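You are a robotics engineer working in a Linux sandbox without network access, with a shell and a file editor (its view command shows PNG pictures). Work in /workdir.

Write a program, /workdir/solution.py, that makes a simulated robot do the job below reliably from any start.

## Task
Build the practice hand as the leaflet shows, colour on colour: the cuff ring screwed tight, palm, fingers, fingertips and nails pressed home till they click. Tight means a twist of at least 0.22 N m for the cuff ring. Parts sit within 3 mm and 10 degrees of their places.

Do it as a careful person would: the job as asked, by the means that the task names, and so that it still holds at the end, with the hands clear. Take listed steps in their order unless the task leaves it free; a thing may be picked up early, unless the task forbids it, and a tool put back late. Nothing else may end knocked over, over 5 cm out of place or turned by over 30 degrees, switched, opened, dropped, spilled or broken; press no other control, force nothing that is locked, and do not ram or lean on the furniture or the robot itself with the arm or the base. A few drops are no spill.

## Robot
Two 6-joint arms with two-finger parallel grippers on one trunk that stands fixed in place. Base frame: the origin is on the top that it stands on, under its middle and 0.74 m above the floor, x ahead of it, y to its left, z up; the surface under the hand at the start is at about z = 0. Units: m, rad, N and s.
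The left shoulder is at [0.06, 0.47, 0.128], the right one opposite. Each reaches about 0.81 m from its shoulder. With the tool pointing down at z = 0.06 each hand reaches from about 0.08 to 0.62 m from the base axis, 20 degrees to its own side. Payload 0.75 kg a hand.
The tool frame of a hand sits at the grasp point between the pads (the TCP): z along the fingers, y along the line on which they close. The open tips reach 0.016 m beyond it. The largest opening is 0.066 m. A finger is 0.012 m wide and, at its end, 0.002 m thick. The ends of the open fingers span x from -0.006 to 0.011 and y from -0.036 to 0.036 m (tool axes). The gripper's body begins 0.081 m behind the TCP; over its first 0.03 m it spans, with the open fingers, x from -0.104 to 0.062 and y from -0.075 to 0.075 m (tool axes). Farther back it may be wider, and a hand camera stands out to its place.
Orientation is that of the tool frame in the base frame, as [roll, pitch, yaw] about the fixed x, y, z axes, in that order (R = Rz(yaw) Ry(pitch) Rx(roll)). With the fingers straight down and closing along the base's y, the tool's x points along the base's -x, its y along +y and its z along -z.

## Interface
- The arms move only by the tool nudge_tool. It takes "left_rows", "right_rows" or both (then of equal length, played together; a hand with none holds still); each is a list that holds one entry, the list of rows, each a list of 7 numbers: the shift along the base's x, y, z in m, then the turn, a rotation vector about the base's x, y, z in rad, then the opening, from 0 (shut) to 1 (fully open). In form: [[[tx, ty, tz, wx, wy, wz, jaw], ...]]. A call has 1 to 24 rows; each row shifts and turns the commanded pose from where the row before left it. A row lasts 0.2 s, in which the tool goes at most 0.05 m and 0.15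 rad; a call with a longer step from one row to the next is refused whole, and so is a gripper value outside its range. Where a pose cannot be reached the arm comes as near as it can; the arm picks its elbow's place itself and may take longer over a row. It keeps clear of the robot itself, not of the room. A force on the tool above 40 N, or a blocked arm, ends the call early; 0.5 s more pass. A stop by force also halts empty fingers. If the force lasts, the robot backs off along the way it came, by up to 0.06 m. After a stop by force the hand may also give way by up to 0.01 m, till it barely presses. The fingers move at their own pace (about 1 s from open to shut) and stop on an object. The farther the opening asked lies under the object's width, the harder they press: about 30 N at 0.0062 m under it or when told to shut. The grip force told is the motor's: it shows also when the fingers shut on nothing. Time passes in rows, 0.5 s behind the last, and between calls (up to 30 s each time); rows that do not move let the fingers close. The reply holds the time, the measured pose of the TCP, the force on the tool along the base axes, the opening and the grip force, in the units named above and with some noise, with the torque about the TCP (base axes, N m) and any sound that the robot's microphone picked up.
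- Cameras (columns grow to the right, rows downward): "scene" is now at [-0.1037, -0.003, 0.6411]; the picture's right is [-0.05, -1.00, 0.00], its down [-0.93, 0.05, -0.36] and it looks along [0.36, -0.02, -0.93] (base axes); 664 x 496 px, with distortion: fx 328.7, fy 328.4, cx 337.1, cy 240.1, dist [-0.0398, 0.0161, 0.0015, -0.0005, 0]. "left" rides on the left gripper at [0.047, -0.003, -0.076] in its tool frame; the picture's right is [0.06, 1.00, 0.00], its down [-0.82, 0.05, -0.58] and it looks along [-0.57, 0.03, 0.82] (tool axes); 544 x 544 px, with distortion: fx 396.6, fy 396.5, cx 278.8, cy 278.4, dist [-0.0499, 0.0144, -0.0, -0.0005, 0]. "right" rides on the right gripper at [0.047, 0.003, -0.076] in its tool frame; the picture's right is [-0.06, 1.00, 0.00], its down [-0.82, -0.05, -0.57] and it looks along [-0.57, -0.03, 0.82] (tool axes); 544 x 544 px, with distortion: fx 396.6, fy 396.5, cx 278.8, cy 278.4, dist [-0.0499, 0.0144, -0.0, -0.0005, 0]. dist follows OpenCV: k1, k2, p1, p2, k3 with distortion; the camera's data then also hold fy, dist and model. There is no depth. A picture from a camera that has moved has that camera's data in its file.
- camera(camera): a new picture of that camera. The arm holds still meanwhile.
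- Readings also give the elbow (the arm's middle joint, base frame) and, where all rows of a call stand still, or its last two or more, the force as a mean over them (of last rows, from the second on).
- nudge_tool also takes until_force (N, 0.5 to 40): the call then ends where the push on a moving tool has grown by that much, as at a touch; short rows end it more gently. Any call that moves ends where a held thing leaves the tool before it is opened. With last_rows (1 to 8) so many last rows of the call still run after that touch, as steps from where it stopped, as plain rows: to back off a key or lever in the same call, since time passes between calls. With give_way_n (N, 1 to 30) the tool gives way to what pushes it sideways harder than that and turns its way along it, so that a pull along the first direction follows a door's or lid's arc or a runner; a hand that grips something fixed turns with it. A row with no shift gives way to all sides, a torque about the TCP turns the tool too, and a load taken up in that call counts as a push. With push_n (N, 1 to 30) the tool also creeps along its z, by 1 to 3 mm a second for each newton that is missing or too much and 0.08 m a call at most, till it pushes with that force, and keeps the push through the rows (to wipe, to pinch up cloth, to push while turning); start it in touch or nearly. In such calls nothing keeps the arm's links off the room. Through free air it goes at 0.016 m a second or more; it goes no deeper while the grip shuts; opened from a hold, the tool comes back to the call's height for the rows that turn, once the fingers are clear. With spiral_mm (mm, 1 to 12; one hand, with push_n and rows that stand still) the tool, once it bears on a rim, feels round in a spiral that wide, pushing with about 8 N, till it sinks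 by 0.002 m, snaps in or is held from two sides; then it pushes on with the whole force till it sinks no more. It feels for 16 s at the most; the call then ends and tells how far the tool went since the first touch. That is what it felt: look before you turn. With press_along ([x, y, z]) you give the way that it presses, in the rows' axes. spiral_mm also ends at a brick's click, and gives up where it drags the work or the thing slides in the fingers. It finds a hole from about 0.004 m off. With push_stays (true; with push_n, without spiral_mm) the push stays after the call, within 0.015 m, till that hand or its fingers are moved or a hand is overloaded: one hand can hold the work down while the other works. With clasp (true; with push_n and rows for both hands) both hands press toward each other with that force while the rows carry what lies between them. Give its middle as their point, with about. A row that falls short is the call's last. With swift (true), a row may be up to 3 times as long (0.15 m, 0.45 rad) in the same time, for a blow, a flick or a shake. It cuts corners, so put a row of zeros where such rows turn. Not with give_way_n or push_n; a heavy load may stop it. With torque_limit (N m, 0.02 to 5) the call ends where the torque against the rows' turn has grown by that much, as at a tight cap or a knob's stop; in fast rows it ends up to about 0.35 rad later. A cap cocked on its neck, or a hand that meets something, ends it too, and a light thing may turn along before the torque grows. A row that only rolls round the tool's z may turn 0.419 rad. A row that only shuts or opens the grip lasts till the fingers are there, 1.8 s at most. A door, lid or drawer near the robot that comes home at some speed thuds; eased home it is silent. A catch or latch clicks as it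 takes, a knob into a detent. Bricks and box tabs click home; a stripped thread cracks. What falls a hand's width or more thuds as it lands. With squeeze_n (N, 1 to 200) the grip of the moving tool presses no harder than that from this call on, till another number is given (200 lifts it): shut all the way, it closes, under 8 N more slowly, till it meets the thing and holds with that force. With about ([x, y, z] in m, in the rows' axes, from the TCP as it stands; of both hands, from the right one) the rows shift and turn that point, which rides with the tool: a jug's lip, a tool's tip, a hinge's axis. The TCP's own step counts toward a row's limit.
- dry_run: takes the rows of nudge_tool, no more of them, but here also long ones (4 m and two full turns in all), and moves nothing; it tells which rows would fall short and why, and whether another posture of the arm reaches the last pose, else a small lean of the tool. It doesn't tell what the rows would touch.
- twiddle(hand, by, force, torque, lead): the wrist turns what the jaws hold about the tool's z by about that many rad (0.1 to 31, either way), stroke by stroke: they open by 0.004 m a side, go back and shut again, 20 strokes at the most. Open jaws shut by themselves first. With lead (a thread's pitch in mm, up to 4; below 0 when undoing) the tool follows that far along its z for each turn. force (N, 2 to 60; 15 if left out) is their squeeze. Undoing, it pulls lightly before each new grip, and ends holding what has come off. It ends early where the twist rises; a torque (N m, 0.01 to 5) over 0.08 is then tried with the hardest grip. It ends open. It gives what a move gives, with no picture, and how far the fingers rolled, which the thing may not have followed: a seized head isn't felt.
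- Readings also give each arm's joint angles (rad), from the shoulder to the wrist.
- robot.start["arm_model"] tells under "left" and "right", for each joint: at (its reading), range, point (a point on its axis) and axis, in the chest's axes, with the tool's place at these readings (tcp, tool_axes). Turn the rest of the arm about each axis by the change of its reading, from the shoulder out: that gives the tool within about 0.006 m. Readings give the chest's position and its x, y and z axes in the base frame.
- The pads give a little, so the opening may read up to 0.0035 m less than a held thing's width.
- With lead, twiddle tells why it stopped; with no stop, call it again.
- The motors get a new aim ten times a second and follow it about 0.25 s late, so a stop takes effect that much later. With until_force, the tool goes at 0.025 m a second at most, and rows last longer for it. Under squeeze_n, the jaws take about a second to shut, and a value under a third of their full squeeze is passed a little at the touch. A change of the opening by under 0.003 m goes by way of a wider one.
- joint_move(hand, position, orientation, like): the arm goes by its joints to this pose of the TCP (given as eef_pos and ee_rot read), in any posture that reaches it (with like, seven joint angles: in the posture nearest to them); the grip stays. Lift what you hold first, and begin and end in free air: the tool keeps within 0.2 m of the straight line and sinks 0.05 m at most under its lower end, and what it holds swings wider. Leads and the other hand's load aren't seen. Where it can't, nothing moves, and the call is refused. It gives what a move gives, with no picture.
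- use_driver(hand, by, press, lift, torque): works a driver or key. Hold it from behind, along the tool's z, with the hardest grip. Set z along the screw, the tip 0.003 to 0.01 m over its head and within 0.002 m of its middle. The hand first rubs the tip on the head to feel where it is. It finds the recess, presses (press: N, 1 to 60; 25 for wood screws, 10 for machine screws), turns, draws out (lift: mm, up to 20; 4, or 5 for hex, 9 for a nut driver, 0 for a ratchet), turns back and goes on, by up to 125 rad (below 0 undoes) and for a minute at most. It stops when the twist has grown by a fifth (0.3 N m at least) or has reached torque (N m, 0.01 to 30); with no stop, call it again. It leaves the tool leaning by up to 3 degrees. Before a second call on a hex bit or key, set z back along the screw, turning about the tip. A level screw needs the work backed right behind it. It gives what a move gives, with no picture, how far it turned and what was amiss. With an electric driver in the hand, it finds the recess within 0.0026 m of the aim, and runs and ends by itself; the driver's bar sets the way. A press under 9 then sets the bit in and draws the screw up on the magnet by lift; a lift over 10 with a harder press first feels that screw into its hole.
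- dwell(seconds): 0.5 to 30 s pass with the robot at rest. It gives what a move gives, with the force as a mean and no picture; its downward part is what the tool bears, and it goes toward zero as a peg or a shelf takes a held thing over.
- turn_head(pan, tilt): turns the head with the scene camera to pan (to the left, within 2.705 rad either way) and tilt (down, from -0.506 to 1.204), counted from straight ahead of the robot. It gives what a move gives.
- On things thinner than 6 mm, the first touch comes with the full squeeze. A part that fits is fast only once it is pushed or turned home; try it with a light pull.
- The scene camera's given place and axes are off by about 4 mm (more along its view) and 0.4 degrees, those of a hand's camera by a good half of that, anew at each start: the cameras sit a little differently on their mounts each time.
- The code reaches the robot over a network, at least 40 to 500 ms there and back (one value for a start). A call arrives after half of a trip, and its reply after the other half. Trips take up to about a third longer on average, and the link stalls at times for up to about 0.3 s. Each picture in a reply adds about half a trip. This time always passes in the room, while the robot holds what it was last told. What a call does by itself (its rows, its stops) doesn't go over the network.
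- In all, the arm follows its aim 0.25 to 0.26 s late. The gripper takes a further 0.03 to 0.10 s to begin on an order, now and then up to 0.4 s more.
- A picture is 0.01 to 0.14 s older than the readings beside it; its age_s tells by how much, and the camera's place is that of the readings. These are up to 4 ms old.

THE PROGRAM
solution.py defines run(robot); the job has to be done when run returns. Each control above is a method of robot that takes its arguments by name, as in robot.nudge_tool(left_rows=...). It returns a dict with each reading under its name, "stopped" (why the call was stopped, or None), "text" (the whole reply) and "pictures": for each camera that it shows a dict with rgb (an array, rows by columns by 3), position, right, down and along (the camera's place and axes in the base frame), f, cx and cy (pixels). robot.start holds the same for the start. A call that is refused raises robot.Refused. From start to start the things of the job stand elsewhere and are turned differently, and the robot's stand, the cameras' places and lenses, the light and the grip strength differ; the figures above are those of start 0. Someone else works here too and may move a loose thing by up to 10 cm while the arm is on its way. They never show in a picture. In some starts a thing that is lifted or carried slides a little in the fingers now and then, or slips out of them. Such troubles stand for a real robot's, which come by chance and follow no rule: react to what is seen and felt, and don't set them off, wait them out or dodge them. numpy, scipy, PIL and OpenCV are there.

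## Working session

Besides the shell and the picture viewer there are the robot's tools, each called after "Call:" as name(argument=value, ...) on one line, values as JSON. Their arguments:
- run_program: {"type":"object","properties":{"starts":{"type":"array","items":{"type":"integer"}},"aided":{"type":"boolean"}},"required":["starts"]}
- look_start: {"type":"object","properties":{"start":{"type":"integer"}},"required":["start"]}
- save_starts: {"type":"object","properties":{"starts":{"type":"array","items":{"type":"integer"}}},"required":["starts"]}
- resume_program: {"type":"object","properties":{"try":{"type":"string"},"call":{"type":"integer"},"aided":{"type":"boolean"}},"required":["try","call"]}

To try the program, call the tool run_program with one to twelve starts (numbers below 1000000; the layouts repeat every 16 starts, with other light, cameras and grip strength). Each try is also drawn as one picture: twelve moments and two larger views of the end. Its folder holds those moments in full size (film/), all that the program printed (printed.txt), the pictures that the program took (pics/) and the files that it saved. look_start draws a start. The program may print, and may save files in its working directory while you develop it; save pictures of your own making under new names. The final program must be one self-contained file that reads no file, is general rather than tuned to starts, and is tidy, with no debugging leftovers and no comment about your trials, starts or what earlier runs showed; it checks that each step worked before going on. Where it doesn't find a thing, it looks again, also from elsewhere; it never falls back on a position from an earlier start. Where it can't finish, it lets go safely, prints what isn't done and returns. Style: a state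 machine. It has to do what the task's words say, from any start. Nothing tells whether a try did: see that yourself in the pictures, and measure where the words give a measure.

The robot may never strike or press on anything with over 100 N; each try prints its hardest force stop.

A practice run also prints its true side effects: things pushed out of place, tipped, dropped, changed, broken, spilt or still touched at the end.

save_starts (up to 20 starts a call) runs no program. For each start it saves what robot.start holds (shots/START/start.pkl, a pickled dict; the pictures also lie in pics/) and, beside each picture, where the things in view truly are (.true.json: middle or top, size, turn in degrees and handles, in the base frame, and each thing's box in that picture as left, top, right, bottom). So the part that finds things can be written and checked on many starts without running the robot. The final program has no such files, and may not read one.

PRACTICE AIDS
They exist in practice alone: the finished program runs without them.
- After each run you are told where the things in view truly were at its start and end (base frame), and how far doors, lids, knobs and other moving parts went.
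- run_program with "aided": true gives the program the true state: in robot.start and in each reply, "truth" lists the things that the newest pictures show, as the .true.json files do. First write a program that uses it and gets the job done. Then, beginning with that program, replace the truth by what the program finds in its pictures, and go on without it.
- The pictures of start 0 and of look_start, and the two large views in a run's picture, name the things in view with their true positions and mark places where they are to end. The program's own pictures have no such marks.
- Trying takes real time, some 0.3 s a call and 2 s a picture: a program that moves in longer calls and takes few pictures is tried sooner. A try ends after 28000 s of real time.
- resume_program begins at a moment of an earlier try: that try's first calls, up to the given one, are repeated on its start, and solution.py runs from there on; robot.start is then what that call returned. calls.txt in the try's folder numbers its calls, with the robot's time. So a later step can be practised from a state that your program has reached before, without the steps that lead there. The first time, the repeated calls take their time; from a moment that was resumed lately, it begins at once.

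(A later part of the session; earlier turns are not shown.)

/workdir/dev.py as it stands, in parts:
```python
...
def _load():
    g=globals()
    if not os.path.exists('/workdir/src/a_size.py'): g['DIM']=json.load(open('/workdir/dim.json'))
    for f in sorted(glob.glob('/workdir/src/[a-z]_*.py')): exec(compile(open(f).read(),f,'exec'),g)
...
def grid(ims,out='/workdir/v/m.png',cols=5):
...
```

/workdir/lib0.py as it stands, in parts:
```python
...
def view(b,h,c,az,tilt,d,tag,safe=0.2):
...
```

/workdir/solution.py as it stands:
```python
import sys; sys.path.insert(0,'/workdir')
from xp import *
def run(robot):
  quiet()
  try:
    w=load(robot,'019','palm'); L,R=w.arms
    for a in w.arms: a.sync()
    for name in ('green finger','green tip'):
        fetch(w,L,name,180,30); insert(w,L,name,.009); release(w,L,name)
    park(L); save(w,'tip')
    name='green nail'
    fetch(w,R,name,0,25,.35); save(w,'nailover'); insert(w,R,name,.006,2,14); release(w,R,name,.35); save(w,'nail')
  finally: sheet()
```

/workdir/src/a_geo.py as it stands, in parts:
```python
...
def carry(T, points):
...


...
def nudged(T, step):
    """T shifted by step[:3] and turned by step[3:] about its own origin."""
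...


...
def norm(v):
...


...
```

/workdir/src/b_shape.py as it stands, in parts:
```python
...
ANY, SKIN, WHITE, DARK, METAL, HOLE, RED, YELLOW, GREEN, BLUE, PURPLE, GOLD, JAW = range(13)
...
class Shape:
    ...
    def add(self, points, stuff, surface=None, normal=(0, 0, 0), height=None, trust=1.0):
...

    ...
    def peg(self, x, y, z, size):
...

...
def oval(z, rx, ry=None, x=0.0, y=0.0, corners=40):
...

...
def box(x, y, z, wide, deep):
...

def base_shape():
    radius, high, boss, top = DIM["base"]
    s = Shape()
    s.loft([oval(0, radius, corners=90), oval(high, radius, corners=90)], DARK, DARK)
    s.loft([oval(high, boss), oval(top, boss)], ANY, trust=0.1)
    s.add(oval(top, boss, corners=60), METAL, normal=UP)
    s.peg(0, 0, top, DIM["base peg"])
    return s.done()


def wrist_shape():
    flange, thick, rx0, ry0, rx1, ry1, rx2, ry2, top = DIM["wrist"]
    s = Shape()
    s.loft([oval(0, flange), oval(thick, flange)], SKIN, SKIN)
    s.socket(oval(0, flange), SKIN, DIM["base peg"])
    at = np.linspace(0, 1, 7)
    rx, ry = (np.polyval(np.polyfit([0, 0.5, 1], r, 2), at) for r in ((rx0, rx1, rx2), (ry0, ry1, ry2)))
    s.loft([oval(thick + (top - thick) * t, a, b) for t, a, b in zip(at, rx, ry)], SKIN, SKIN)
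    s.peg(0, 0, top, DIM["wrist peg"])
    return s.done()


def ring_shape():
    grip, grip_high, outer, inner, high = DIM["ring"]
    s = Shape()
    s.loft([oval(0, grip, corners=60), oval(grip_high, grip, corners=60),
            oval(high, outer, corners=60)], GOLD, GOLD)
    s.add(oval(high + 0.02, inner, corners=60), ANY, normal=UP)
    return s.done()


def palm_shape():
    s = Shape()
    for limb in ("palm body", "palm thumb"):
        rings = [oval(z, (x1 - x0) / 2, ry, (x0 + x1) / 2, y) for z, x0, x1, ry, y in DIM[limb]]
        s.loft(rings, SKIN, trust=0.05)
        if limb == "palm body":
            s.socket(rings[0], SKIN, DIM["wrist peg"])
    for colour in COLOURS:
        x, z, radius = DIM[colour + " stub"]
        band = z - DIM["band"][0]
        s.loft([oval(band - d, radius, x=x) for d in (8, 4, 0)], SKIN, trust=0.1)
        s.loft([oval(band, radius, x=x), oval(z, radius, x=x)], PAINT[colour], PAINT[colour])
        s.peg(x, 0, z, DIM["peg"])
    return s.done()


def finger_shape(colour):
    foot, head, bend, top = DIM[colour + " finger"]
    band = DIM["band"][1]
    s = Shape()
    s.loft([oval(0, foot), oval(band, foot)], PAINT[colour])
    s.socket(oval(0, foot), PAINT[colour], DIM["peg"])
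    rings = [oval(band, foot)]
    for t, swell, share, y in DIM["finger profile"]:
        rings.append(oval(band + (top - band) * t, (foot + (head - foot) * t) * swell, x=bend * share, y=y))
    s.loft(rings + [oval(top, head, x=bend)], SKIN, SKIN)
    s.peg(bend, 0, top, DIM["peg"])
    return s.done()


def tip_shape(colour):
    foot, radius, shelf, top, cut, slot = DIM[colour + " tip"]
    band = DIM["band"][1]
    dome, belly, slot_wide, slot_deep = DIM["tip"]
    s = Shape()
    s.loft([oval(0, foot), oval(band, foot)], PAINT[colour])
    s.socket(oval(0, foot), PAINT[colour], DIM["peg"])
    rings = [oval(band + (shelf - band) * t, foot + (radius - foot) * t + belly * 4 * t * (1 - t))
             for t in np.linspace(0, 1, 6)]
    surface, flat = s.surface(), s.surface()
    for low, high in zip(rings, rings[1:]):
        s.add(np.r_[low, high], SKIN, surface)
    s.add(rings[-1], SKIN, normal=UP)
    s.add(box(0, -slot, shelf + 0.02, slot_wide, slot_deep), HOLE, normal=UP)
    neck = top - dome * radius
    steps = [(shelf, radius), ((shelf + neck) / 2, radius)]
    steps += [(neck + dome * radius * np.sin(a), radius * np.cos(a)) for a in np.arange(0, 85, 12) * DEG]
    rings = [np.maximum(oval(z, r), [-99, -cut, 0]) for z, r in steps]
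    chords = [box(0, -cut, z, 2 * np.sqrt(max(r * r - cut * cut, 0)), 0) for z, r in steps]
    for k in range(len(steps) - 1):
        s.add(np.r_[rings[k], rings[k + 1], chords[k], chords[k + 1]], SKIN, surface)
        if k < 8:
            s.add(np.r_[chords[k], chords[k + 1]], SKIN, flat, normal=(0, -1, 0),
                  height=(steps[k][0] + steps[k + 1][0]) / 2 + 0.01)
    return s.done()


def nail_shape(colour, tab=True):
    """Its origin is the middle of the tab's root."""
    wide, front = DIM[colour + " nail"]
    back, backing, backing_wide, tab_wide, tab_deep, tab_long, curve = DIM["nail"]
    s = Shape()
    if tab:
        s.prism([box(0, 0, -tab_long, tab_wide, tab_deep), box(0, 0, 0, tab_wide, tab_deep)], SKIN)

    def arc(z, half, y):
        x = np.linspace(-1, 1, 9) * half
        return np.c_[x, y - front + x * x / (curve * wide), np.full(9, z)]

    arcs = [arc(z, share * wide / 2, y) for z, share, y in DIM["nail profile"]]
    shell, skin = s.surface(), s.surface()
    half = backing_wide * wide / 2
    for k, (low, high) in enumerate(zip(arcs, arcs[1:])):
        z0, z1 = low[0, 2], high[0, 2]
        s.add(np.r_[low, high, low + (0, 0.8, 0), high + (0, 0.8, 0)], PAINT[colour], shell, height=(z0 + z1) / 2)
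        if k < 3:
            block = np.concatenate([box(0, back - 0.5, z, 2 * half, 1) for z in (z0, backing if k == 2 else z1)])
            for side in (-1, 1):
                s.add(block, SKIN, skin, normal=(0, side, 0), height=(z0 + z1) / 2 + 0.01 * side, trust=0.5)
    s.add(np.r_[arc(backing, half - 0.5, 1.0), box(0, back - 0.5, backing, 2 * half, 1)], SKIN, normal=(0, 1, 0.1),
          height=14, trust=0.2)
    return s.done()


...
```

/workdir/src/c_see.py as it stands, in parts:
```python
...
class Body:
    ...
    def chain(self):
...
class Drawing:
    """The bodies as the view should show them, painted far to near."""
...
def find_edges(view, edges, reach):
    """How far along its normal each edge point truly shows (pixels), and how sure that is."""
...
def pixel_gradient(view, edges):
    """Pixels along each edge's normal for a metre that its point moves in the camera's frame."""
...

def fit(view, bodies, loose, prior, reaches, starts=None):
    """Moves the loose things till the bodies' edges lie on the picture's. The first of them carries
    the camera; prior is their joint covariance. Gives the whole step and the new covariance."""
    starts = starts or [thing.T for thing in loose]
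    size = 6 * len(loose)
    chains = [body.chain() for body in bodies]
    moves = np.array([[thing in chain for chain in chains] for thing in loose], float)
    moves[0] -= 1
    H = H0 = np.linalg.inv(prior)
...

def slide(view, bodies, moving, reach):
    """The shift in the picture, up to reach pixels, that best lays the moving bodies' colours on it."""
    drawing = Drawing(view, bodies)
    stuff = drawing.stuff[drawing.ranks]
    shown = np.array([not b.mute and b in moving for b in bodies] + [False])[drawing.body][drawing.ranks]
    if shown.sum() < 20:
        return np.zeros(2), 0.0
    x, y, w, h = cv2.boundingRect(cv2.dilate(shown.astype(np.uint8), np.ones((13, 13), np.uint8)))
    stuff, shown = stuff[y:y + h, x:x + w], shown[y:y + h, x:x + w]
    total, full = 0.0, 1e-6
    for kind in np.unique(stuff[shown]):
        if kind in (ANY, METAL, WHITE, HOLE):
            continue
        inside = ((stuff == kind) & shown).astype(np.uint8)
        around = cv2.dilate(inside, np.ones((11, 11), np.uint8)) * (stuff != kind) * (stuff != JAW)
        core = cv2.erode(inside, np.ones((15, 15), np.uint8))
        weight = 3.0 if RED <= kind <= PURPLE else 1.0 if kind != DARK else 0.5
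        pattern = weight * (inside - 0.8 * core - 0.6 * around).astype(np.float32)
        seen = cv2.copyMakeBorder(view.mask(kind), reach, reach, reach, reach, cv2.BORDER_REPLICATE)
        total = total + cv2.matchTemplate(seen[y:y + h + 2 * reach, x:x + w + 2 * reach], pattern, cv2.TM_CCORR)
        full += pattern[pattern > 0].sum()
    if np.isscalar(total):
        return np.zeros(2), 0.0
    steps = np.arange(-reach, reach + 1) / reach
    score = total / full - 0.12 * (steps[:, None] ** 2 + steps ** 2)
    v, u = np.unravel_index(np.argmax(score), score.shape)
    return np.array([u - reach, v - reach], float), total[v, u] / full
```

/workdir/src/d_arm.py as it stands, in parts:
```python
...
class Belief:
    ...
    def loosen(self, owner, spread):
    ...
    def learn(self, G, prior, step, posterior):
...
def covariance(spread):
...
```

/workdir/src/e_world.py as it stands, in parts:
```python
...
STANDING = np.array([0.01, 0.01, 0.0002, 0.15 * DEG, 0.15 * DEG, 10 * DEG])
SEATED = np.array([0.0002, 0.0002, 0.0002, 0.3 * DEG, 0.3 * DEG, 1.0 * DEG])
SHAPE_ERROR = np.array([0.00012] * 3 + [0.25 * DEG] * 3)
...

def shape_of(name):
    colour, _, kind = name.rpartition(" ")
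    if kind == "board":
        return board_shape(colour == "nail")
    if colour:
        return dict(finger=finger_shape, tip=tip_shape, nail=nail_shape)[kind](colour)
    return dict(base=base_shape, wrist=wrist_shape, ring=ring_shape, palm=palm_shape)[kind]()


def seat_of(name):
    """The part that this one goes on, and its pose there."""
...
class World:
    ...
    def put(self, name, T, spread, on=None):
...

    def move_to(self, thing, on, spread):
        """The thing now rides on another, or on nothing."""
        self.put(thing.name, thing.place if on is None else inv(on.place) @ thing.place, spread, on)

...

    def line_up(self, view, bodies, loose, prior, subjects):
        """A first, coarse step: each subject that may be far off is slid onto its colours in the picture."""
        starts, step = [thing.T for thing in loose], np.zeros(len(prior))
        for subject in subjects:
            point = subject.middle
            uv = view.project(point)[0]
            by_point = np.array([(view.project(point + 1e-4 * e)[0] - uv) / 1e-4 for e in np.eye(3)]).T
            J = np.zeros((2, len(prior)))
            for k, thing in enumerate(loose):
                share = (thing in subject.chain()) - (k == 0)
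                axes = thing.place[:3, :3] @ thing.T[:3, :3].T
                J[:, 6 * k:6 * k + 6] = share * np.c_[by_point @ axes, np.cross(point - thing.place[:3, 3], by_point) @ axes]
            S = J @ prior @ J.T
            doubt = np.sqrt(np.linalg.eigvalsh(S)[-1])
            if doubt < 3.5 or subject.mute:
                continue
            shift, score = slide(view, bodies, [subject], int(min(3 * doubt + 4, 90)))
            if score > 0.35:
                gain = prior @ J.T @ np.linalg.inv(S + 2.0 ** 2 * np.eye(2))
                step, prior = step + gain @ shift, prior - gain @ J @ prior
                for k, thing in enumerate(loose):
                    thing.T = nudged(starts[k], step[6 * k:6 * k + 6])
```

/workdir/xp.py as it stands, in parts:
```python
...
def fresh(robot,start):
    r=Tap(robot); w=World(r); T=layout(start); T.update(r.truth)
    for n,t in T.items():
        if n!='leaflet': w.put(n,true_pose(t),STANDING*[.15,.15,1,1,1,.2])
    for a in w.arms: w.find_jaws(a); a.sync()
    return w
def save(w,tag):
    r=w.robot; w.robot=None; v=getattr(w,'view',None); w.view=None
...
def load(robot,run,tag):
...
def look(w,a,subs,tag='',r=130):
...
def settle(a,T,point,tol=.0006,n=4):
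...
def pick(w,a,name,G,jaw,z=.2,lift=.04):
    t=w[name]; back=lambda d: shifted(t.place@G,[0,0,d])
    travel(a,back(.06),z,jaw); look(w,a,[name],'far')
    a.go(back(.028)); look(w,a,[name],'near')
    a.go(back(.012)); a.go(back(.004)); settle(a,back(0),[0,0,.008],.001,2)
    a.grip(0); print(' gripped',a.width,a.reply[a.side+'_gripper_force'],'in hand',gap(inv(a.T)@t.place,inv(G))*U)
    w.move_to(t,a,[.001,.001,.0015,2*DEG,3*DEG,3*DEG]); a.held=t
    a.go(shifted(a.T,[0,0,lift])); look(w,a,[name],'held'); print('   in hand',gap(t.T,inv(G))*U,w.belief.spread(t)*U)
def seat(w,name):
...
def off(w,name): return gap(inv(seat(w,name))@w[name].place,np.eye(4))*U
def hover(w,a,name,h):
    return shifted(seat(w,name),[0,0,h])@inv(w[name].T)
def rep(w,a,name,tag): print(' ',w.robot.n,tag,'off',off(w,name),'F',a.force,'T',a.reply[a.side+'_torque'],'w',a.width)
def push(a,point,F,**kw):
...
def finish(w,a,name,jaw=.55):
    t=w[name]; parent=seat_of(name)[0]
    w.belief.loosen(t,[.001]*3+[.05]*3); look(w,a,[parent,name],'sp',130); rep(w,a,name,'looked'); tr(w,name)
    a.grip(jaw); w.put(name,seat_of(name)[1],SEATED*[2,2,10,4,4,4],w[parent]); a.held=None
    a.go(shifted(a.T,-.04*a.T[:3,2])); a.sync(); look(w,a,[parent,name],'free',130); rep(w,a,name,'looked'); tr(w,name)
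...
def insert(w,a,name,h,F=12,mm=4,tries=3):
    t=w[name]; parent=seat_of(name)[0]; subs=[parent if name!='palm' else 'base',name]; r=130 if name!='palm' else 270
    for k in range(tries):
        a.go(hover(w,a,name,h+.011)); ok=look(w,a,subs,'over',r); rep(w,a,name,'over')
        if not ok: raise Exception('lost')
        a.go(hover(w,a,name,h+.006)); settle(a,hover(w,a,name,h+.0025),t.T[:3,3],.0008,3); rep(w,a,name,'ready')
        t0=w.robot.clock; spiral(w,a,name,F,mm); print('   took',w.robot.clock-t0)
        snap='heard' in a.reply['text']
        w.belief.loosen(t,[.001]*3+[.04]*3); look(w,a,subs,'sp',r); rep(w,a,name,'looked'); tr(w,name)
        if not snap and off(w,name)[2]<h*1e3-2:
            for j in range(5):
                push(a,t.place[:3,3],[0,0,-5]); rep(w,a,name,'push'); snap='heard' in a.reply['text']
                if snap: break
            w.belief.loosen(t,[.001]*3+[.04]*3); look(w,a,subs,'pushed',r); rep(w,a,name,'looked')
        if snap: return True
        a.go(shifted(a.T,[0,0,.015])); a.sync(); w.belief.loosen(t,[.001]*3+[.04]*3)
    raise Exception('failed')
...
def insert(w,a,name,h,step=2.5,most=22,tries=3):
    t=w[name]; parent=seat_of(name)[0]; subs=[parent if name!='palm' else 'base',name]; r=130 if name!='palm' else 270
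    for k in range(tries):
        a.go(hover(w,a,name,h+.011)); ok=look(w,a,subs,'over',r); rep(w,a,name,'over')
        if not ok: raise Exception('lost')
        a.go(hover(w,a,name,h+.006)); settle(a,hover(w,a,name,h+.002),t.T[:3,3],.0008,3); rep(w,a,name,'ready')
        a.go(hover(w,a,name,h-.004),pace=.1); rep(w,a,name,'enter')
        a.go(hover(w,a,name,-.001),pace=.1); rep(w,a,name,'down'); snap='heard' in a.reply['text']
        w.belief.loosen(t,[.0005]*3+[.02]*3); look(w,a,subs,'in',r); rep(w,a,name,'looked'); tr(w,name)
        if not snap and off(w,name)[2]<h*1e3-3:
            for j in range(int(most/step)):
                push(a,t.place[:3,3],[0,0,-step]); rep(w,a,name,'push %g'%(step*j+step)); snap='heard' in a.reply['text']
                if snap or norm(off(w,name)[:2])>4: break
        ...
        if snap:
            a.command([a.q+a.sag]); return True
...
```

View /workdir/v/m.png

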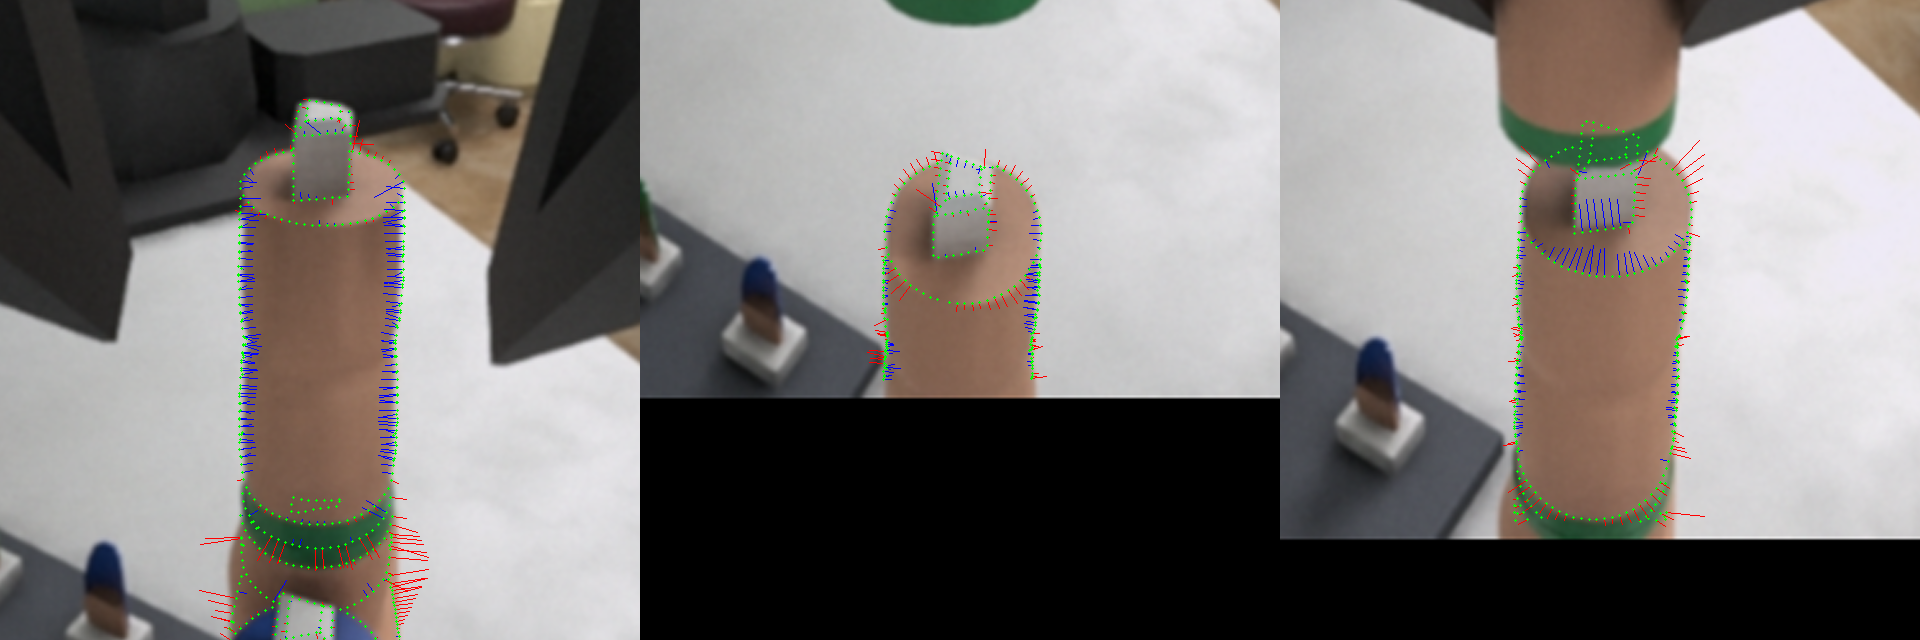

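```bash
cd /workdir && python3 - <<'E'
s=open('src/c_see.py').read()
a=s.index("def fit(view"); b=s.index("def slide(")
s=s[:a]+'''def sway_of(loose, points, moved):
    """How the points move in the base frame as the loose things do; moved says which thing carries which."""
    J = np.zeros((len(points), 3, 6 * len(loose)))
    for k, thing in enumerate(loose):
        rows, place = moved[k] != 0, thing.place
        axes = place[:3, :3] @ thing.T[:3, :3].T
        J[rows, :, 6 * k:6 * k + 3] = axes
        J[rows, :, 6 * k + 3:6 * k + 6] = np.cross(axes.T, points[rows, None] - place[:3, 3]).transpose(0, 2, 1)
        J[rows, :, 6 * k:6 * k + 6] *= moved[k][rows, None, None]
    return J


def fit(view, bodies, loose, prior, reaches, starts=None):
    """Moves the loose things till the bodies' edges lie on the picture's. The first of them carries
    the camera; prior is their joint covariance. Gives the whole step and the new covariance.
    A body's outline may show a little stouter or slimmer than drawn: that says nothing of its distance."""
    starts = starts or [thing.T for thing in loose]
    size, extra = 6 * len(loose), 2 * len(bodies)
    moves = np.array([[thing in body.chain() for body in bodies] for thing in loose], float)
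    moves[0] -= 1
    H0 = np.eye(size + extra)
    H0[:size, :size] = np.linalg.inv(prior)
    H = H0
    for body in bodies:
        body.match = body.seen = 0.0
    for reach in reaches:
        edges = Drawing(view, bodies).edges()
        if edges is None or len(edges["uv"]) < 8:
            break
        offset, score = find_edges(view, edges, reach)
        g = pixel_gradient(view, edges) @ view.T[:3, :3].T
        J = np.zeros((len(g), size + extra))
        J[:, :size] = np.einsum("ni,nij->nj", g, sway_of(loose, carry(view.T, edges["point"]), moves[:, edges["body"]]))
        skin = edges["inside"] == SKIN
        J[np.arange(len(g)), size + 2 * edges["body"] + skin] = (
            (edges["outside"] != edges["inside"]) * np.hypot(0.25, np.where(skin, 0.15, 0.04) * MM * norm(g)))
        pull = H0[:, :size] @ np.concatenate([gap(T0, thing.T) for T0, thing in zip(starts, loose)])
        step = np.zeros(size + extra)
        for width in np.array([0.8, 0.5, 0.3, 0.3]) * reach:
            w = score * edges["trust"] / (1 + ((offset - J @ step) / width) ** 2) ** 2
            H = H0 + J.T @ (J * w[:, None])
            step = np.linalg.solve(H, pull + J.T @ (w * offset))
        for k, thing in enumerate(loose):
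            thing.T = nudged(thing.T, step[6 * k:6 * k + 6])
        good = np.minimum(score / 0.4, 1) * np.exp(-0.5 * ((offset - J @ step) / 0.8) ** 2)
        plain = edges["trust"] * np.where(edges["inside"] == edges["outside"], 0.25, 1)
        for k, body in enumerate(bodies):
            rows = edges["body"] == k
            body.seen = plain[rows].sum()
            body.match = (good * plain)[rows].sum() / (body.seen + 1e-6)
    return np.concatenate([gap(thing.T, T0) for T0, thing in zip(starts, loose)]), np.linalg.inv(H)[:size, :size]


'''+s[b:]
open('src/c_see.py','w').write(s)

s=open('src/b_shape.py').read()
s=s.replace("def base_shape():","def base_shape(covered):").replace('''    s.peg(0, 0, top, DIM["base peg"])''','''    if "wrist" not in covered:
        s.peg(0, 0, top, DIM["base peg"])''')
s=s.replace("def wrist_shape():","def wrist_shape(covered):").replace('''    s.peg(0, 0, top, DIM["wrist peg"])''','''    if not covered:
        s.peg(0, 0, top, DIM["wrist peg"])''')
s=s.replace("def ring_shape():","def ring_shape(covered):").replace("def palm_shape():","def palm_shape(covered):")
s=s.replace('''        s.peg(x, 0, z, DIM["peg"])''','''        if colour + " finger" not in covered:
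            s.peg(x, 0, z, DIM["peg"])''')
s=s.replace("def finger_shape(colour):","def finger_shape(colour, covered):").replace('''    s.peg(bend, 0, top, DIM["peg"])''','''    if not covered:
        s.peg(bend, 0, top, DIM["peg"])''')
s=s.replace('''    for t, swell, share, y in DIM["finger profile"]:
        rings.append(oval(band + (top - band) * t, (foot + (head - foot) * t) * swell, x=bend * share, y=y))''','''    for t, wide, share, deep in DIM["finger profile"]:
        radius = foot + (head - foot) * t
        rings.append(oval(band + (top - band) * t, radius * wide, radius * deep, bend * share))''')
s=s.replace("def tip_shape(colour):","def tip_shape(colour, covered):").replace('''    s.add(box(0, -slot, shelf + 0.02''','''    if not covered:
        s.add(box(0, -slot, shelf + 0.02''')
s=s.replace("def nail_shape(colour, tab=True):","def nail_shape(colour, covered):").replace("    if tab:\n","    if not covered:\n")
open('src/b_shape.py','w').write(s)
import json
d=json.load(open('dim.json'))
for p in d['finger profile']: p[3]=round(p[1]*.972,3)
json.dump(d,open('dim.json','w'))

s=open('src/e_world.py').read()
s=s.replace("def shape_of(name):","def shape_of(name, covered=()):").replace("[kind](colour)","[kind](colour, covered)").replace("[kind]()","[kind](covered)")
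s=s.replace("SEATED = np.array([0.0002, 0.0002, 0.0002, 0.3 * DEG, 0.3 * DEG, 1.0 * DEG])","SEATED = np.array([0.00015, 0.00015, 0.0001, 0.15 * DEG, 0.15 * DEG, 0.7 * DEG])")
s=s.replace('''    def move_to(self''','''    def seat(self, thing):
        """The thing now sits in its place and hides the peg there."""
        name, T = seat_of(thing.name)
        self.put(thing.name, T, SEATED, self[name])
        self[name].shape = shape_of(name, [t.name for t in self.things.values() if t.on is self[name]])
        if thing.kind == "nail":
            thing.shape = shape_of(thing.name, ["tab"])

    def move_to(self''')
a=s.index("            J = np.zeros((2, len(prior)))"); b=s.index("            S = J @ prior")
s=s[:a]+'''            moved = np.array([[(thing in subject.chain()) - (k == 0)] for k, thing in enumerate(loose)])
            J = by_point @ sway_of(loose, point[None], moved)[0]
'''+s[b:]
s=s.replace('''    def line_up(self''','''    def doubt(self, thing, other):
        """The things that carry these two, their covariance, and how the one's origin moves against the other."""
        loose = list(dict.fromkeys(thing.chain() + other.chain()))
        G = self.belief.map(loose)
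        moved = np.array([[(t in thing.chain()) - (t in other.chain())] for t in loose])
        return G, G @ self.belief.P @ G.T + 1e-12 * np.eye(len(G)), sway_of(loose, thing.place[None, :3, 3], moved)[0]

    def touch(self, thing, other, error, spread):
        """Learns from a touch that the thing is lower against the other than thought, by so much."""
        G, prior, J = self.doubt(thing, other)
        gain = prior @ J[2] / (J[2] @ prior @ J[2] + spread ** 2)
        self.belief.learn(G, prior, -gain * error, prior - np.outer(gain, J[2] @ prior))

    def line_up(self''')
open('src/e_world.py','w').write(s)
s=open('xp.py').read()
s=s.replace("w.put(name,seat_of(name)[1],SEATED*[2,2,10,4,4,4],w[parent])","w.seat(w[name])")
s=s.replace("    for a in w.arms:\n        a.robot=r\n","    for t in w.things.values(): t.shape=shape_of(t.name,[x.name for x in w.things.values() if x.on is t]+['tab']*(t.kind=='nail' and not isinstance(t.on,Arm)))\n    for a in w.arms:\n        a.robot=r\n")
s=s.replace("w.move_to(t,a,[.001,.001,.0015,2*DEG,3*DEG,3*DEG]); a.held=t","w.move_to(t,a,[.0005,.001,.0005,2*DEG,1.5*DEG,2*DEG]); a.held=t; t.shape=shape_of(name)")
s=s.replace("""        if not ok: raise Exception('lost')
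        a.go(hover(w,a,name,h+.006)); settle(a,hover(w,a,name,h+.002)""","""        G_,P_,J_=w.doubt(t,w[parent]); print('   doubt',np.sqrt(np.diag(J_@P_@J_.T))*1e3)
        if not ok: raise Exception('lost')
        a.go(hover(w,a,name,h+.006)); settle(a,hover(w,a,name,h+.002)""")
s=s.replace("""        w.belief.loosen(t,[.0005]*3+[.02]*3); look(w,a,subs,'in',r)""","""        if not snap and off(w,name)[2]>h*1e3-2: w.touch(t,w[parent],off(w,name)[2]*MM-h,.0003); rep(w,a,name,'touched')
        w.belief.loosen(t,[.0002]*3+[.01]*3); look(w,a,subs,'in',r)""")
s=s.replace("w.belief.loosen(t,[.001]*3+[.04]*3)\n    raise","w.belief.loosen(t,[.0002]*3+[.01]*3)\n    raise")
s=s.replace("def rep(w,a,name,tag): print(","def rep(w,a,name,tag): print(")
open('xp.py','w').write(s)
E
sed -i "s/    for a in w.arms: a.sync()/    for a in w.arms: a.sync()\n    w.seat(w['wrist']); w.seat(w['palm']); w.belief.loosen(w['base'],[.001,.001,0,0,0,.02])/" solution.py; python3 t.py
```

```text
17
runs/020_start8/pics/212_left.png [ 0.82  1.22 -0.33 -0.07  0.07  0.06] [np.float64(0.7872744955634599), np.float64(0.760263978500949)] [0.13 0.2  0.11 0.18 0.13 0.15]
runs/020_start8/pics/228_left.png [ 0.71  1.06 -0.12 -0.   -0.21 -0.02] [np.float64(0.0), np.float64(0.7545246072554761)] [0.4  0.68 1.04 0.24 0.18 0.28]
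runs/020_start8/pics/231_left.png [ 0.5   0.57 -0.95 -0.25  0.05 -0.01] [np.float64(0.5907350905253812), np.float64(0.6828142832489812)] [0.34 0.58 0.72 0.2  0.15 0.28]
```

Call:
resume_program(try="019_start8", call=146, aided=true)

```text
start 8: the program ran to its end; ended at 323 s after 106 calls; force stops 0; side effects: none; picture: runs/021_start8/film.png
truly, at the start (base frame, m): practice hand base middle [0.211, 0.017, 0.019], turned 8.0 degrees; wrist piece middle [0.059, 0.199, 0.025], turned -80.0 degrees; cuff ring middle [0.075, -0.132, 0.008], turned -136.0 degrees; palm piece middle [0.331, -0.139, 0.055], turned -2.0 degrees; red-banded finger middle [0.119, 0.254, 0.019], turned -90.0 degrees; red-banded fingertip middle [0.189, 0.464, 0.018], turned 10.0 degrees; red nail tip middle [0.236, -0.224, 0.03], turned -57.0 degrees; yellow-banded finger middle [0.318, 0.435, 0.025], turned 70.0 degrees; yellow-banded fingertip middle [0.162, 0.347, 0.02], turned -74.0 degrees; green-banded finger middle [0.353, 0.049, 0.027], turned 158.0 degrees; green-banded fingertip middle [0.263, 0.289, 0.032], turned -130.0 degrees; blue-banded finger middle [0.257, 0.126, 0.026], turned 134.0 degrees; blue-banded fingertip middle [0.098, 0.026, 0.021], turned 69.0 degrees; purple-banded finger middle [0.339, 0.185, 0.02], turned -165.0 degrees; purple-banded fingertip middle [0.249, 0.376, 0.028], turned -143.0 degrees; finger board middle [0.247, 0.285, 0.009], turned -90.0 degrees
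truly, at the end (base frame, m): practice hand base middle [0.187, -0.027, 0.019], turned 57.0 degrees; wrist piece middle [0.187, -0.027, 0.05], turned 58.0 degrees; cuff ring middle [0.187, -0.027, 0.026], turned -180.0 degrees; palm piece middle [0.177, -0.04, 0.117], turned 58.0 degrees; red-banded finger middle [0.119, 0.254, 0.019], turned -90.0 degrees; red-banded fingertip middle [0.189, 0.464, 0.018], turned 10.0 degrees; red nail tip middle [0.236, -0.227, 0.03], turned -56.0 degrees; yellow-banded finger middle [0.318, 0.435, 0.025], turned 70.0 degrees; yellow-banded fingertip middle [0.162, 0.347, 0.02], turned -74.0 degrees; yellow nail tip middle [0.289, -0.307, 0.03], turned -56.0 degrees; green-banded finger middle [0.181, -0.036, 0.189], turned 58.0 degrees; green-banded fingertip middle [0.181, -0.037, 0.229], turned 57.0 degrees; green nail tip middle [0.186, -0.04, 0.246], turned 56.0 degrees; blue-banded finger middle [0.257, 0.126, 0.026], turned 134.0 degrees; blue-banded fingertip middle [0.098, 0.026, 0.021], turned 69.0 degrees; blue nail tip middle [0.183, -0.148, 0.03], turned -56.0 degrees
```

```bash
cd /workdir && cat runs/021*/log.txt | cut -c1-170
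```

```text
 look 151 far True | green finger m0.81 n272 d[ 0.4 -0.3  0.7 -0.  -0.1 -0.1]
 look 153 near True | green finger m0.81 n303 d[-0.1 -0.1 -0.9  0.   0.1  0.2]
 settle 1 [-0.47  0.02 -0.04] [-0.02 -0.05 -0.11]
 gripped 0.0174 31.0 in hand [ 0.74  0.19 -0.61 -0.    0.11 -0.2 ]
 look 159 held True | green finger m0.61 n197 d[ 0.1 -0.3 -0.3 -0.2 -0.1  0.2]
   in hand [ 0.71 -0.05 -0.21  0.04 -0.07 -0.5 ] [0.15 0.14 0.2  0.76 0.39 1.19]
 look 163 over True | palm m0.79 n195 d[-0.3 -0.9  0.3  0.   0.1 -1.1] | green finger m0.64 n197 d[ 0.   0.  -0.  -0.  -0.  -0.3]
  163 over off [ 1.52  0.66 45.2  -0.4  -0.35  0.46] F [-3.6  7.  -3. ] T [-0.08, 0.05, 0.06] w 0.0174
 look 165 over True | palm m0.78 n218 d[-0.1  0.  -0.1  0.   0.  -0.1] | green finger m0.63 n196 d[ 0.   0.  -0.  -0.   0.  -0.3]
  165 over off [ 0.51 -1.5  20.65 -0.44 -0.22  0.08] F [ 0.  -0.6  3. ] T [0.11, 0.02, 0.07] w 0.0174
   doubt [0.64 0.65 0.35]
 settle 3 [-1.08  1.01 -0.3 ] [0.29 0.25 0.13]
  169 ready off [-0.27 -1.45 11.3  -0.37  0.11 -0.13] F [ 0.6 -0.9 -1.1] T [0.09, 0.0, -0.01] w 0.0174
  170 enter off [-1.93 -1.12  9.18 -0.51  0.63 -0.24] F [ 1.9 -2.2  6.2] T [0.07, -0.11, -0.07] w 0.0174
  171 down off [-2.32 -1.32  9.1  -0.76  1.04  0.12] F [ 2.4 -3.  12.2] T [0.17, 0.04, 0.01] w 0.0174
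  171 touched off [-2.31 -1.31  9.01 -0.75  1.03  0.12] F [ 2.4 -3.  12.2] T [0.17, 0.04, 0.01] w 0.0174
 look 172 in True | palm m0.83 n200 d[-0.2  0.1 -0.   0.1  0.  -0. ] | green finger m0.62 n189 d[-0.   0.  -0.  -0.   0.  -0.2]
  172 looked off [-2.27 -1.37  9.03 -0.8   1.07 -0.04] F [ 2.4 -3.  12.2] T [0.17, 0.04, 0.01] w 0.0174
   TRUE green finger ([0.18, -0.038, 0.198], 58.0, 1, [0.171, 0.225])
 look 175 over True | palm m0.80 n205 d[0.  0.1 0.1 0.  0.  0. ] | green finger m0.63 n195 d[ 0.   0.  -0.  -0.  -0.1 -0.2]
  175 over off [ 0.66  0.92 18.2   0.07 -0.22 -0.33] F [-2.6  6.6 -2.2] T [-0.09, 0.01, -0.01] w 0.0174
   doubt [0.53 0.55 0.33]
 settle 1 [ 0.69 -0.17  2.08] [-0.1  -0.08  0.01]
  177 ready off [-0.23  0.68  8.92  0.12 -0.05 -0.01] F [ 2.  -5.2  2.5] T [0.07, 0.02, 0.0] w 0.0174
  178 enter off [ 0.26 -0.56  5.21 -0.17  0.46  0.  ] F [ 0.5 -1.7  1.8] T [0.09, 0.05, 0.0] w 0.0174
   [179 nudge_tool] heard: snap
  179 down off [ 0.43 -0.11  0.15 -0.22  0.07  0.01] F [-1.2  5.   3.5] T [-0.03, -0.03, -0.04] w 0.0174
 look 180 in True | palm m0.76 n213 d[ 0.  -0.  -0.2  0.  -0.  -0. ] | green finger m0.58 n177 d[-0.1 -0.1 -0.  -0.1  0.1 -0.3]
  180 looked off [ 0.32 -0.08  0.38 -0.16  0.23 -0.24] F [-1.2  5.   3.5] T [-0.03, -0.03, -0.04] w 0.0174
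   TRUE green finger ([0.181, -0.036, 0.189], 58.0, 0, [0.162, 0.216])
 look 185 free True | green finger m0.83 n227 d[ 0.5  0.6  0.4  0.1 -0.1  0.1]
  185 looked off [ 0.01 -0.02  0.   -0.    0.01  0.1 ] F [-1.3  1.5 -0.7] T [-0.02, 0.04, 0.02] w 0.0363
   TRUE green finger ([0.181, -0.036, 0.189], 58.0, 0, [0.162, 0.216])
 look 188 far True | green tip m0.79 n266 d[ 1.4 -0.5  0.1 -0.  -0.   0.3]
 look 190 near True | green tip m0.77 n286 d[ 0.2 -0.2 -0.1 -0.1  0.  -0.1]
 settle 1 [-0.09 -0.26  0.3 ] [-0.09  0.13 -0.25]
 gripped 0.0164 30.6 in hand [ 0.35  0.51 -0.79  0.03  0.03  0.33]
 look 196 held True | green tip m0.82 n187 d[ 0.1 -0.5 -0.4  0.  -0.   0.2]
   in hand [ 0.82  0.08 -0.64 -0.03 -0.01  0.17] [0.17 0.16 0.28 0.38 0.63 0.59]
 look 200 over True | green finger m0.76 n171 d[-0.1 -0.2  0.  -0.   0.   0.1] | green tip m0.75 n189 d[ 0.   0.1 -0.  -0.   0.   0. ]
  200 over off [ 1.08  0.01 42.49  0.15 -0.58 -0.39] F [ 1.  -0.8 -0.5] T [-0.01, -0.05, 0.09] w 0.0164
 look 202 over True | green finger m0.80 n219 d[ 0.1  0.1  0.   0.   0.  -0. ] | green tip m0.75 n185 d[ 0.   0.  -0.   0.   0.   0.1]
  202 over off [-0.61  0.02 12.54  0.57 -0.53 -0.47] F [ 4.9 -8.9  2.8] T [0.08, 0.04, 0.03] w 0.0164
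   doubt [0.56 0.61 0.47]
 settle 0 [0.33 0.5  0.25] [-0.75 -0.19  0.36]
  203 ready off [-0.6   0.03 10.75  0.56 -0.53 -0.36] F [ 3.2 -8.8  3.5] T [0.02, 0.04, -0.03] w 0.0164
  204 enter off [ 0.3  -0.05  3.57  0.11 -0.13  0.  ] F [ 1.9 -7.6  3.3] T [0.15, -0.02, 0.04] w 0.0164
  205 down off [ 0.03 -0.32  1.78 -0.13  0.21  0.18] F [ 2.5 -6.6  4.4] T [0.1, -0.02, 0.05] w 0.0164
 look 206 in True | green finger m0.74 n216 d[-0.  -0.1 -0.1  0.   0.   0.1] | green tip m0.69 n194 d[-0.   0.1 -0.  -0.   0.2  0.1]
  206 looked off [ 0.16 -0.18  1.86 -0.06  0.33  0.2 ] F [ 2.5 -6.6  4.4] T [0.1, -0.02, 0.05] w 0.0164
   TRUE green tip ([0.18, -0.037, 0.23], 57.0, 0, [0.208, 0.251])
   [207 nudge_tool] heard: snap
  207 push 2.5 off [ 0.62  0.29  1.12 -0.41 -0.01  0.17] F [ 2.4 -7.6  5.5] T [0.02, 0.2, 0.03] w 0.0164
 look 208 pushed True | green finger m0.74 n207 d[-0.3 -0.2  0.  -0.   0.  -0. ] | green tip m0.70 n203 d[0.  0.2 0.1 0.  0.4 0.2]
  208 looked off [ 1.14  0.19  1.24 -0.09  0.16  0.36] F [ 2.4 -7.6  5.5] T [0.02, 0.2, 0.03] w 0.0164
   TRUE green tip ([0.18, -0.036, 0.229], 57.0, 0, [0.208, 0.251])
 look 213 free True | green tip m0.78 n244 d[ 0.3  0.4  0.6  0.1 -0.  -0. ]
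  213 looked off [ 0.05  0.01  0.01  0.01 -0.06 -0.05] F [ 3.3 -4.5  3.4] T [0.12, 0.02, 0.05] w 0.0366
   TRUE green tip ([0.181, -0.037, 0.229], 57.0, 0, [0.208, 0.251])
CHECKPOINT tip call 215 pics 17
 look 218 far True | green nail m0.61 n121 d[ 2.5 -0.9  0.4 -0.  -0.3  1.1]
 look 220 near True | green nail m0.68 n128 d[ 0.7 -0.4  0.3 -0.  -0.   0.2]
 settle 1 [-0.33 -0.6  -0.64] [-0.05 -0.14  0.07]
 gripped 0.0028 30.8 in hand [ 0.38 -1.11 -0.91 -0.12  0.16 -0.18]
 look 226 held True | green nail m0.55 n88 d[-0.5 -0.4  0.  -1.2  2.4  2.1]
   in hand [ 0.35 -1.75 -0.91  1.38  0.47 -3.23] [0.3  0.17 0.47 0.8  1.34 1.07]
 look 230 over True | green tip m0.81 n232 d[-1.2  0.7 -0.3  0.1  0.1 -0.2] | green nail m0.57 n86 d[ 0.   0.   0.1 -0.5 -0.1  0.6]
  230 over off [-0.16 -1.33 42.11 -0.76  1.1   0.87] F [0.9 4.8 2.1] T [0.06, -0.05, -0.05] w 0.0028
CHECKPOINT nailover call 230 pics 21
 look 232 over True | green tip m0.76 n243 d[-1.2 -0.4  0.6 -0.2  0.2 -0. ] | green nail m0.54 n77 d[-0.   0.  -0.  -0.2  0.   0.1]
  232 over off [ 1.67 -0.5  13.88 -0.22  0.38  0.07] F [2.6 7.3 3.2] T [-0.05, 0.04, 0.03] w 0.0028
   doubt [0.69 0.73 0.58]
 settle 1 [ 0.06 -0.02  0.03] [-0.18  0.2   0.16]
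  234 ready off [-0.03  0.09  7.97 -0.07 -0.26 -0.16] F [2.3 6.1 2.4] T [-0.1, 0.0, 0.04] w 0.0028
  235 enter off [ 0.18 -0.11  5.51  0.28 -0.39 -0.08] F [0.  5.  6.8] T [-0.08, 0.0, -0.04] w 0.0028
  236 down off [ 0.16 -0.2   3.78  0.15 -0.72  0.02] F [0.3 2.8 9.3] T [-0.15, 0.11, 0.08] w 0.0028
 look 237 in True | green tip m0.75 n222 d[ 0.2 -0.4  0.8 -0.1  0.1 -0.2] | green nail m0.51 n69 d[ 0.1  0.1  0.  -0.1 -0.2  0.2]
  237 looked off [ 0.46  0.22  3.03 -0.15 -0.83  0.42] F [0.3 2.8 9.3] T [-0.15, 0.11, 0.08] w 0.0028
   TRUE green nail ([0.186, -0.039, 0.25], 57.0, 1, [0.232, 0.268])
 look 240 over True | green tip m0.80 n284 d[-0.7  0.  -0.2 -0.1  0.1 -0. ] | green nail m0.63 n79 d[ 0.1  0.1 -0.   0.  -0.3  0.4]
  240 over off [-0.52 -0.71 17.9  -0.33 -0.49  0.36] F [-2.  -5.4 -3.9] T [0.0, -0.07, 0.06] w 0.0028
   doubt [0.65 0.7  0.58]
 settle 1 [-0.32 -0.31  0.2 ] [ 0.1  -0.15  0.26]
  242 ready off [ 0.4  -0.08  7.8   0.08  0.16 -0.26] F [1.1 5.1 3.5] T [-0.14, 0.02, 0.05] w 0.0028
  243 enter off [ 0.8  -0.05  5.46  0.27 -0.65 -0.04] F [1.2 4.6 6.1] T [-0.09, 0.1, 0.04] w 0.0028
  244 down off [ 0.62 -0.13  3.23  0.15 -0.92 -0.  ] F [ 0.1  0.5 10.4] T [-0.13, 0.02, 0.09] w 0.0028
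 look 245 in True | green tip m0.75 n227 d[ 0.1 -0.3  0.5 -0.1  0.  -0.1] | green nail m0.54 n68 d[ 0.   0.1 -0.   0.  -0.1  0.1]
  245 looked off [ 0.84  0.07  2.67  0.05 -1.07  0.15] F [ 0.1  0.5 10.4] T [-0.13, 0.02, 0.09] w 0.0028
   TRUE green nail ([0.186, -0.039, 0.25], 56.0, 1, [0.232, 0.268])
   [246 nudge_tool] heard: snap
  246 push 2 off [-0.03 -0.18 -1.   -0.25 -0.35  0.2 ] F [ 0.3 -2.3  5.9] T [0.07, -0.06, 0.02] w 0.0028
 look 247 pushed True | green tip m0.76 n206 d[-0.3 -0.1 -0.  -0.1  0.1 -0.1] | green nail m0.59 n70 d[ 0.1  0.1 -0.1  0.1 -0.6  1. ]
  247 looked off [ 0.32 -0.37 -1.06 -0.69 -0.84  1.24] F [ 0.3 -2.3  5.9] T [0.07, -0.06, 0.02] w 0.0028
   TRUE green nail ([0.186, -0.04, 0.246], 56.0, 1, [0.228, 0.264])
 look 252 free True | green nail m0.63 n108 d[-0.2  0.   0.2 -0.  -0.   0. ]
  252 looked off [-0.01 -0.17 -0.    0.02 -0.   -0.03] F [1.7 4.7 3.7] T [-0.06, 0.02, 0.0] w 0.0226
   TRUE green nail ([0.186, -0.04, 0.246], 56.0, 1, [0.228, 0.264])
CHECKPOINT nail call 252 pics 27
```

```bash
cd /workdir
python3 -c "
from dev import *
ims=[]
for s in range(16):
    p=pickle.load(open(f'shots/{s}/start.pkl','rb'))['pictures']['scene']; im=np.ascontiguousarray(p['rgb'][0:380,80:580]); cv2.putText(im,str(s),(5,370),0,.8,(255,255,0),2); ims.append(im)
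grid(ims,cols=4)"
```

```text
(no output)
```

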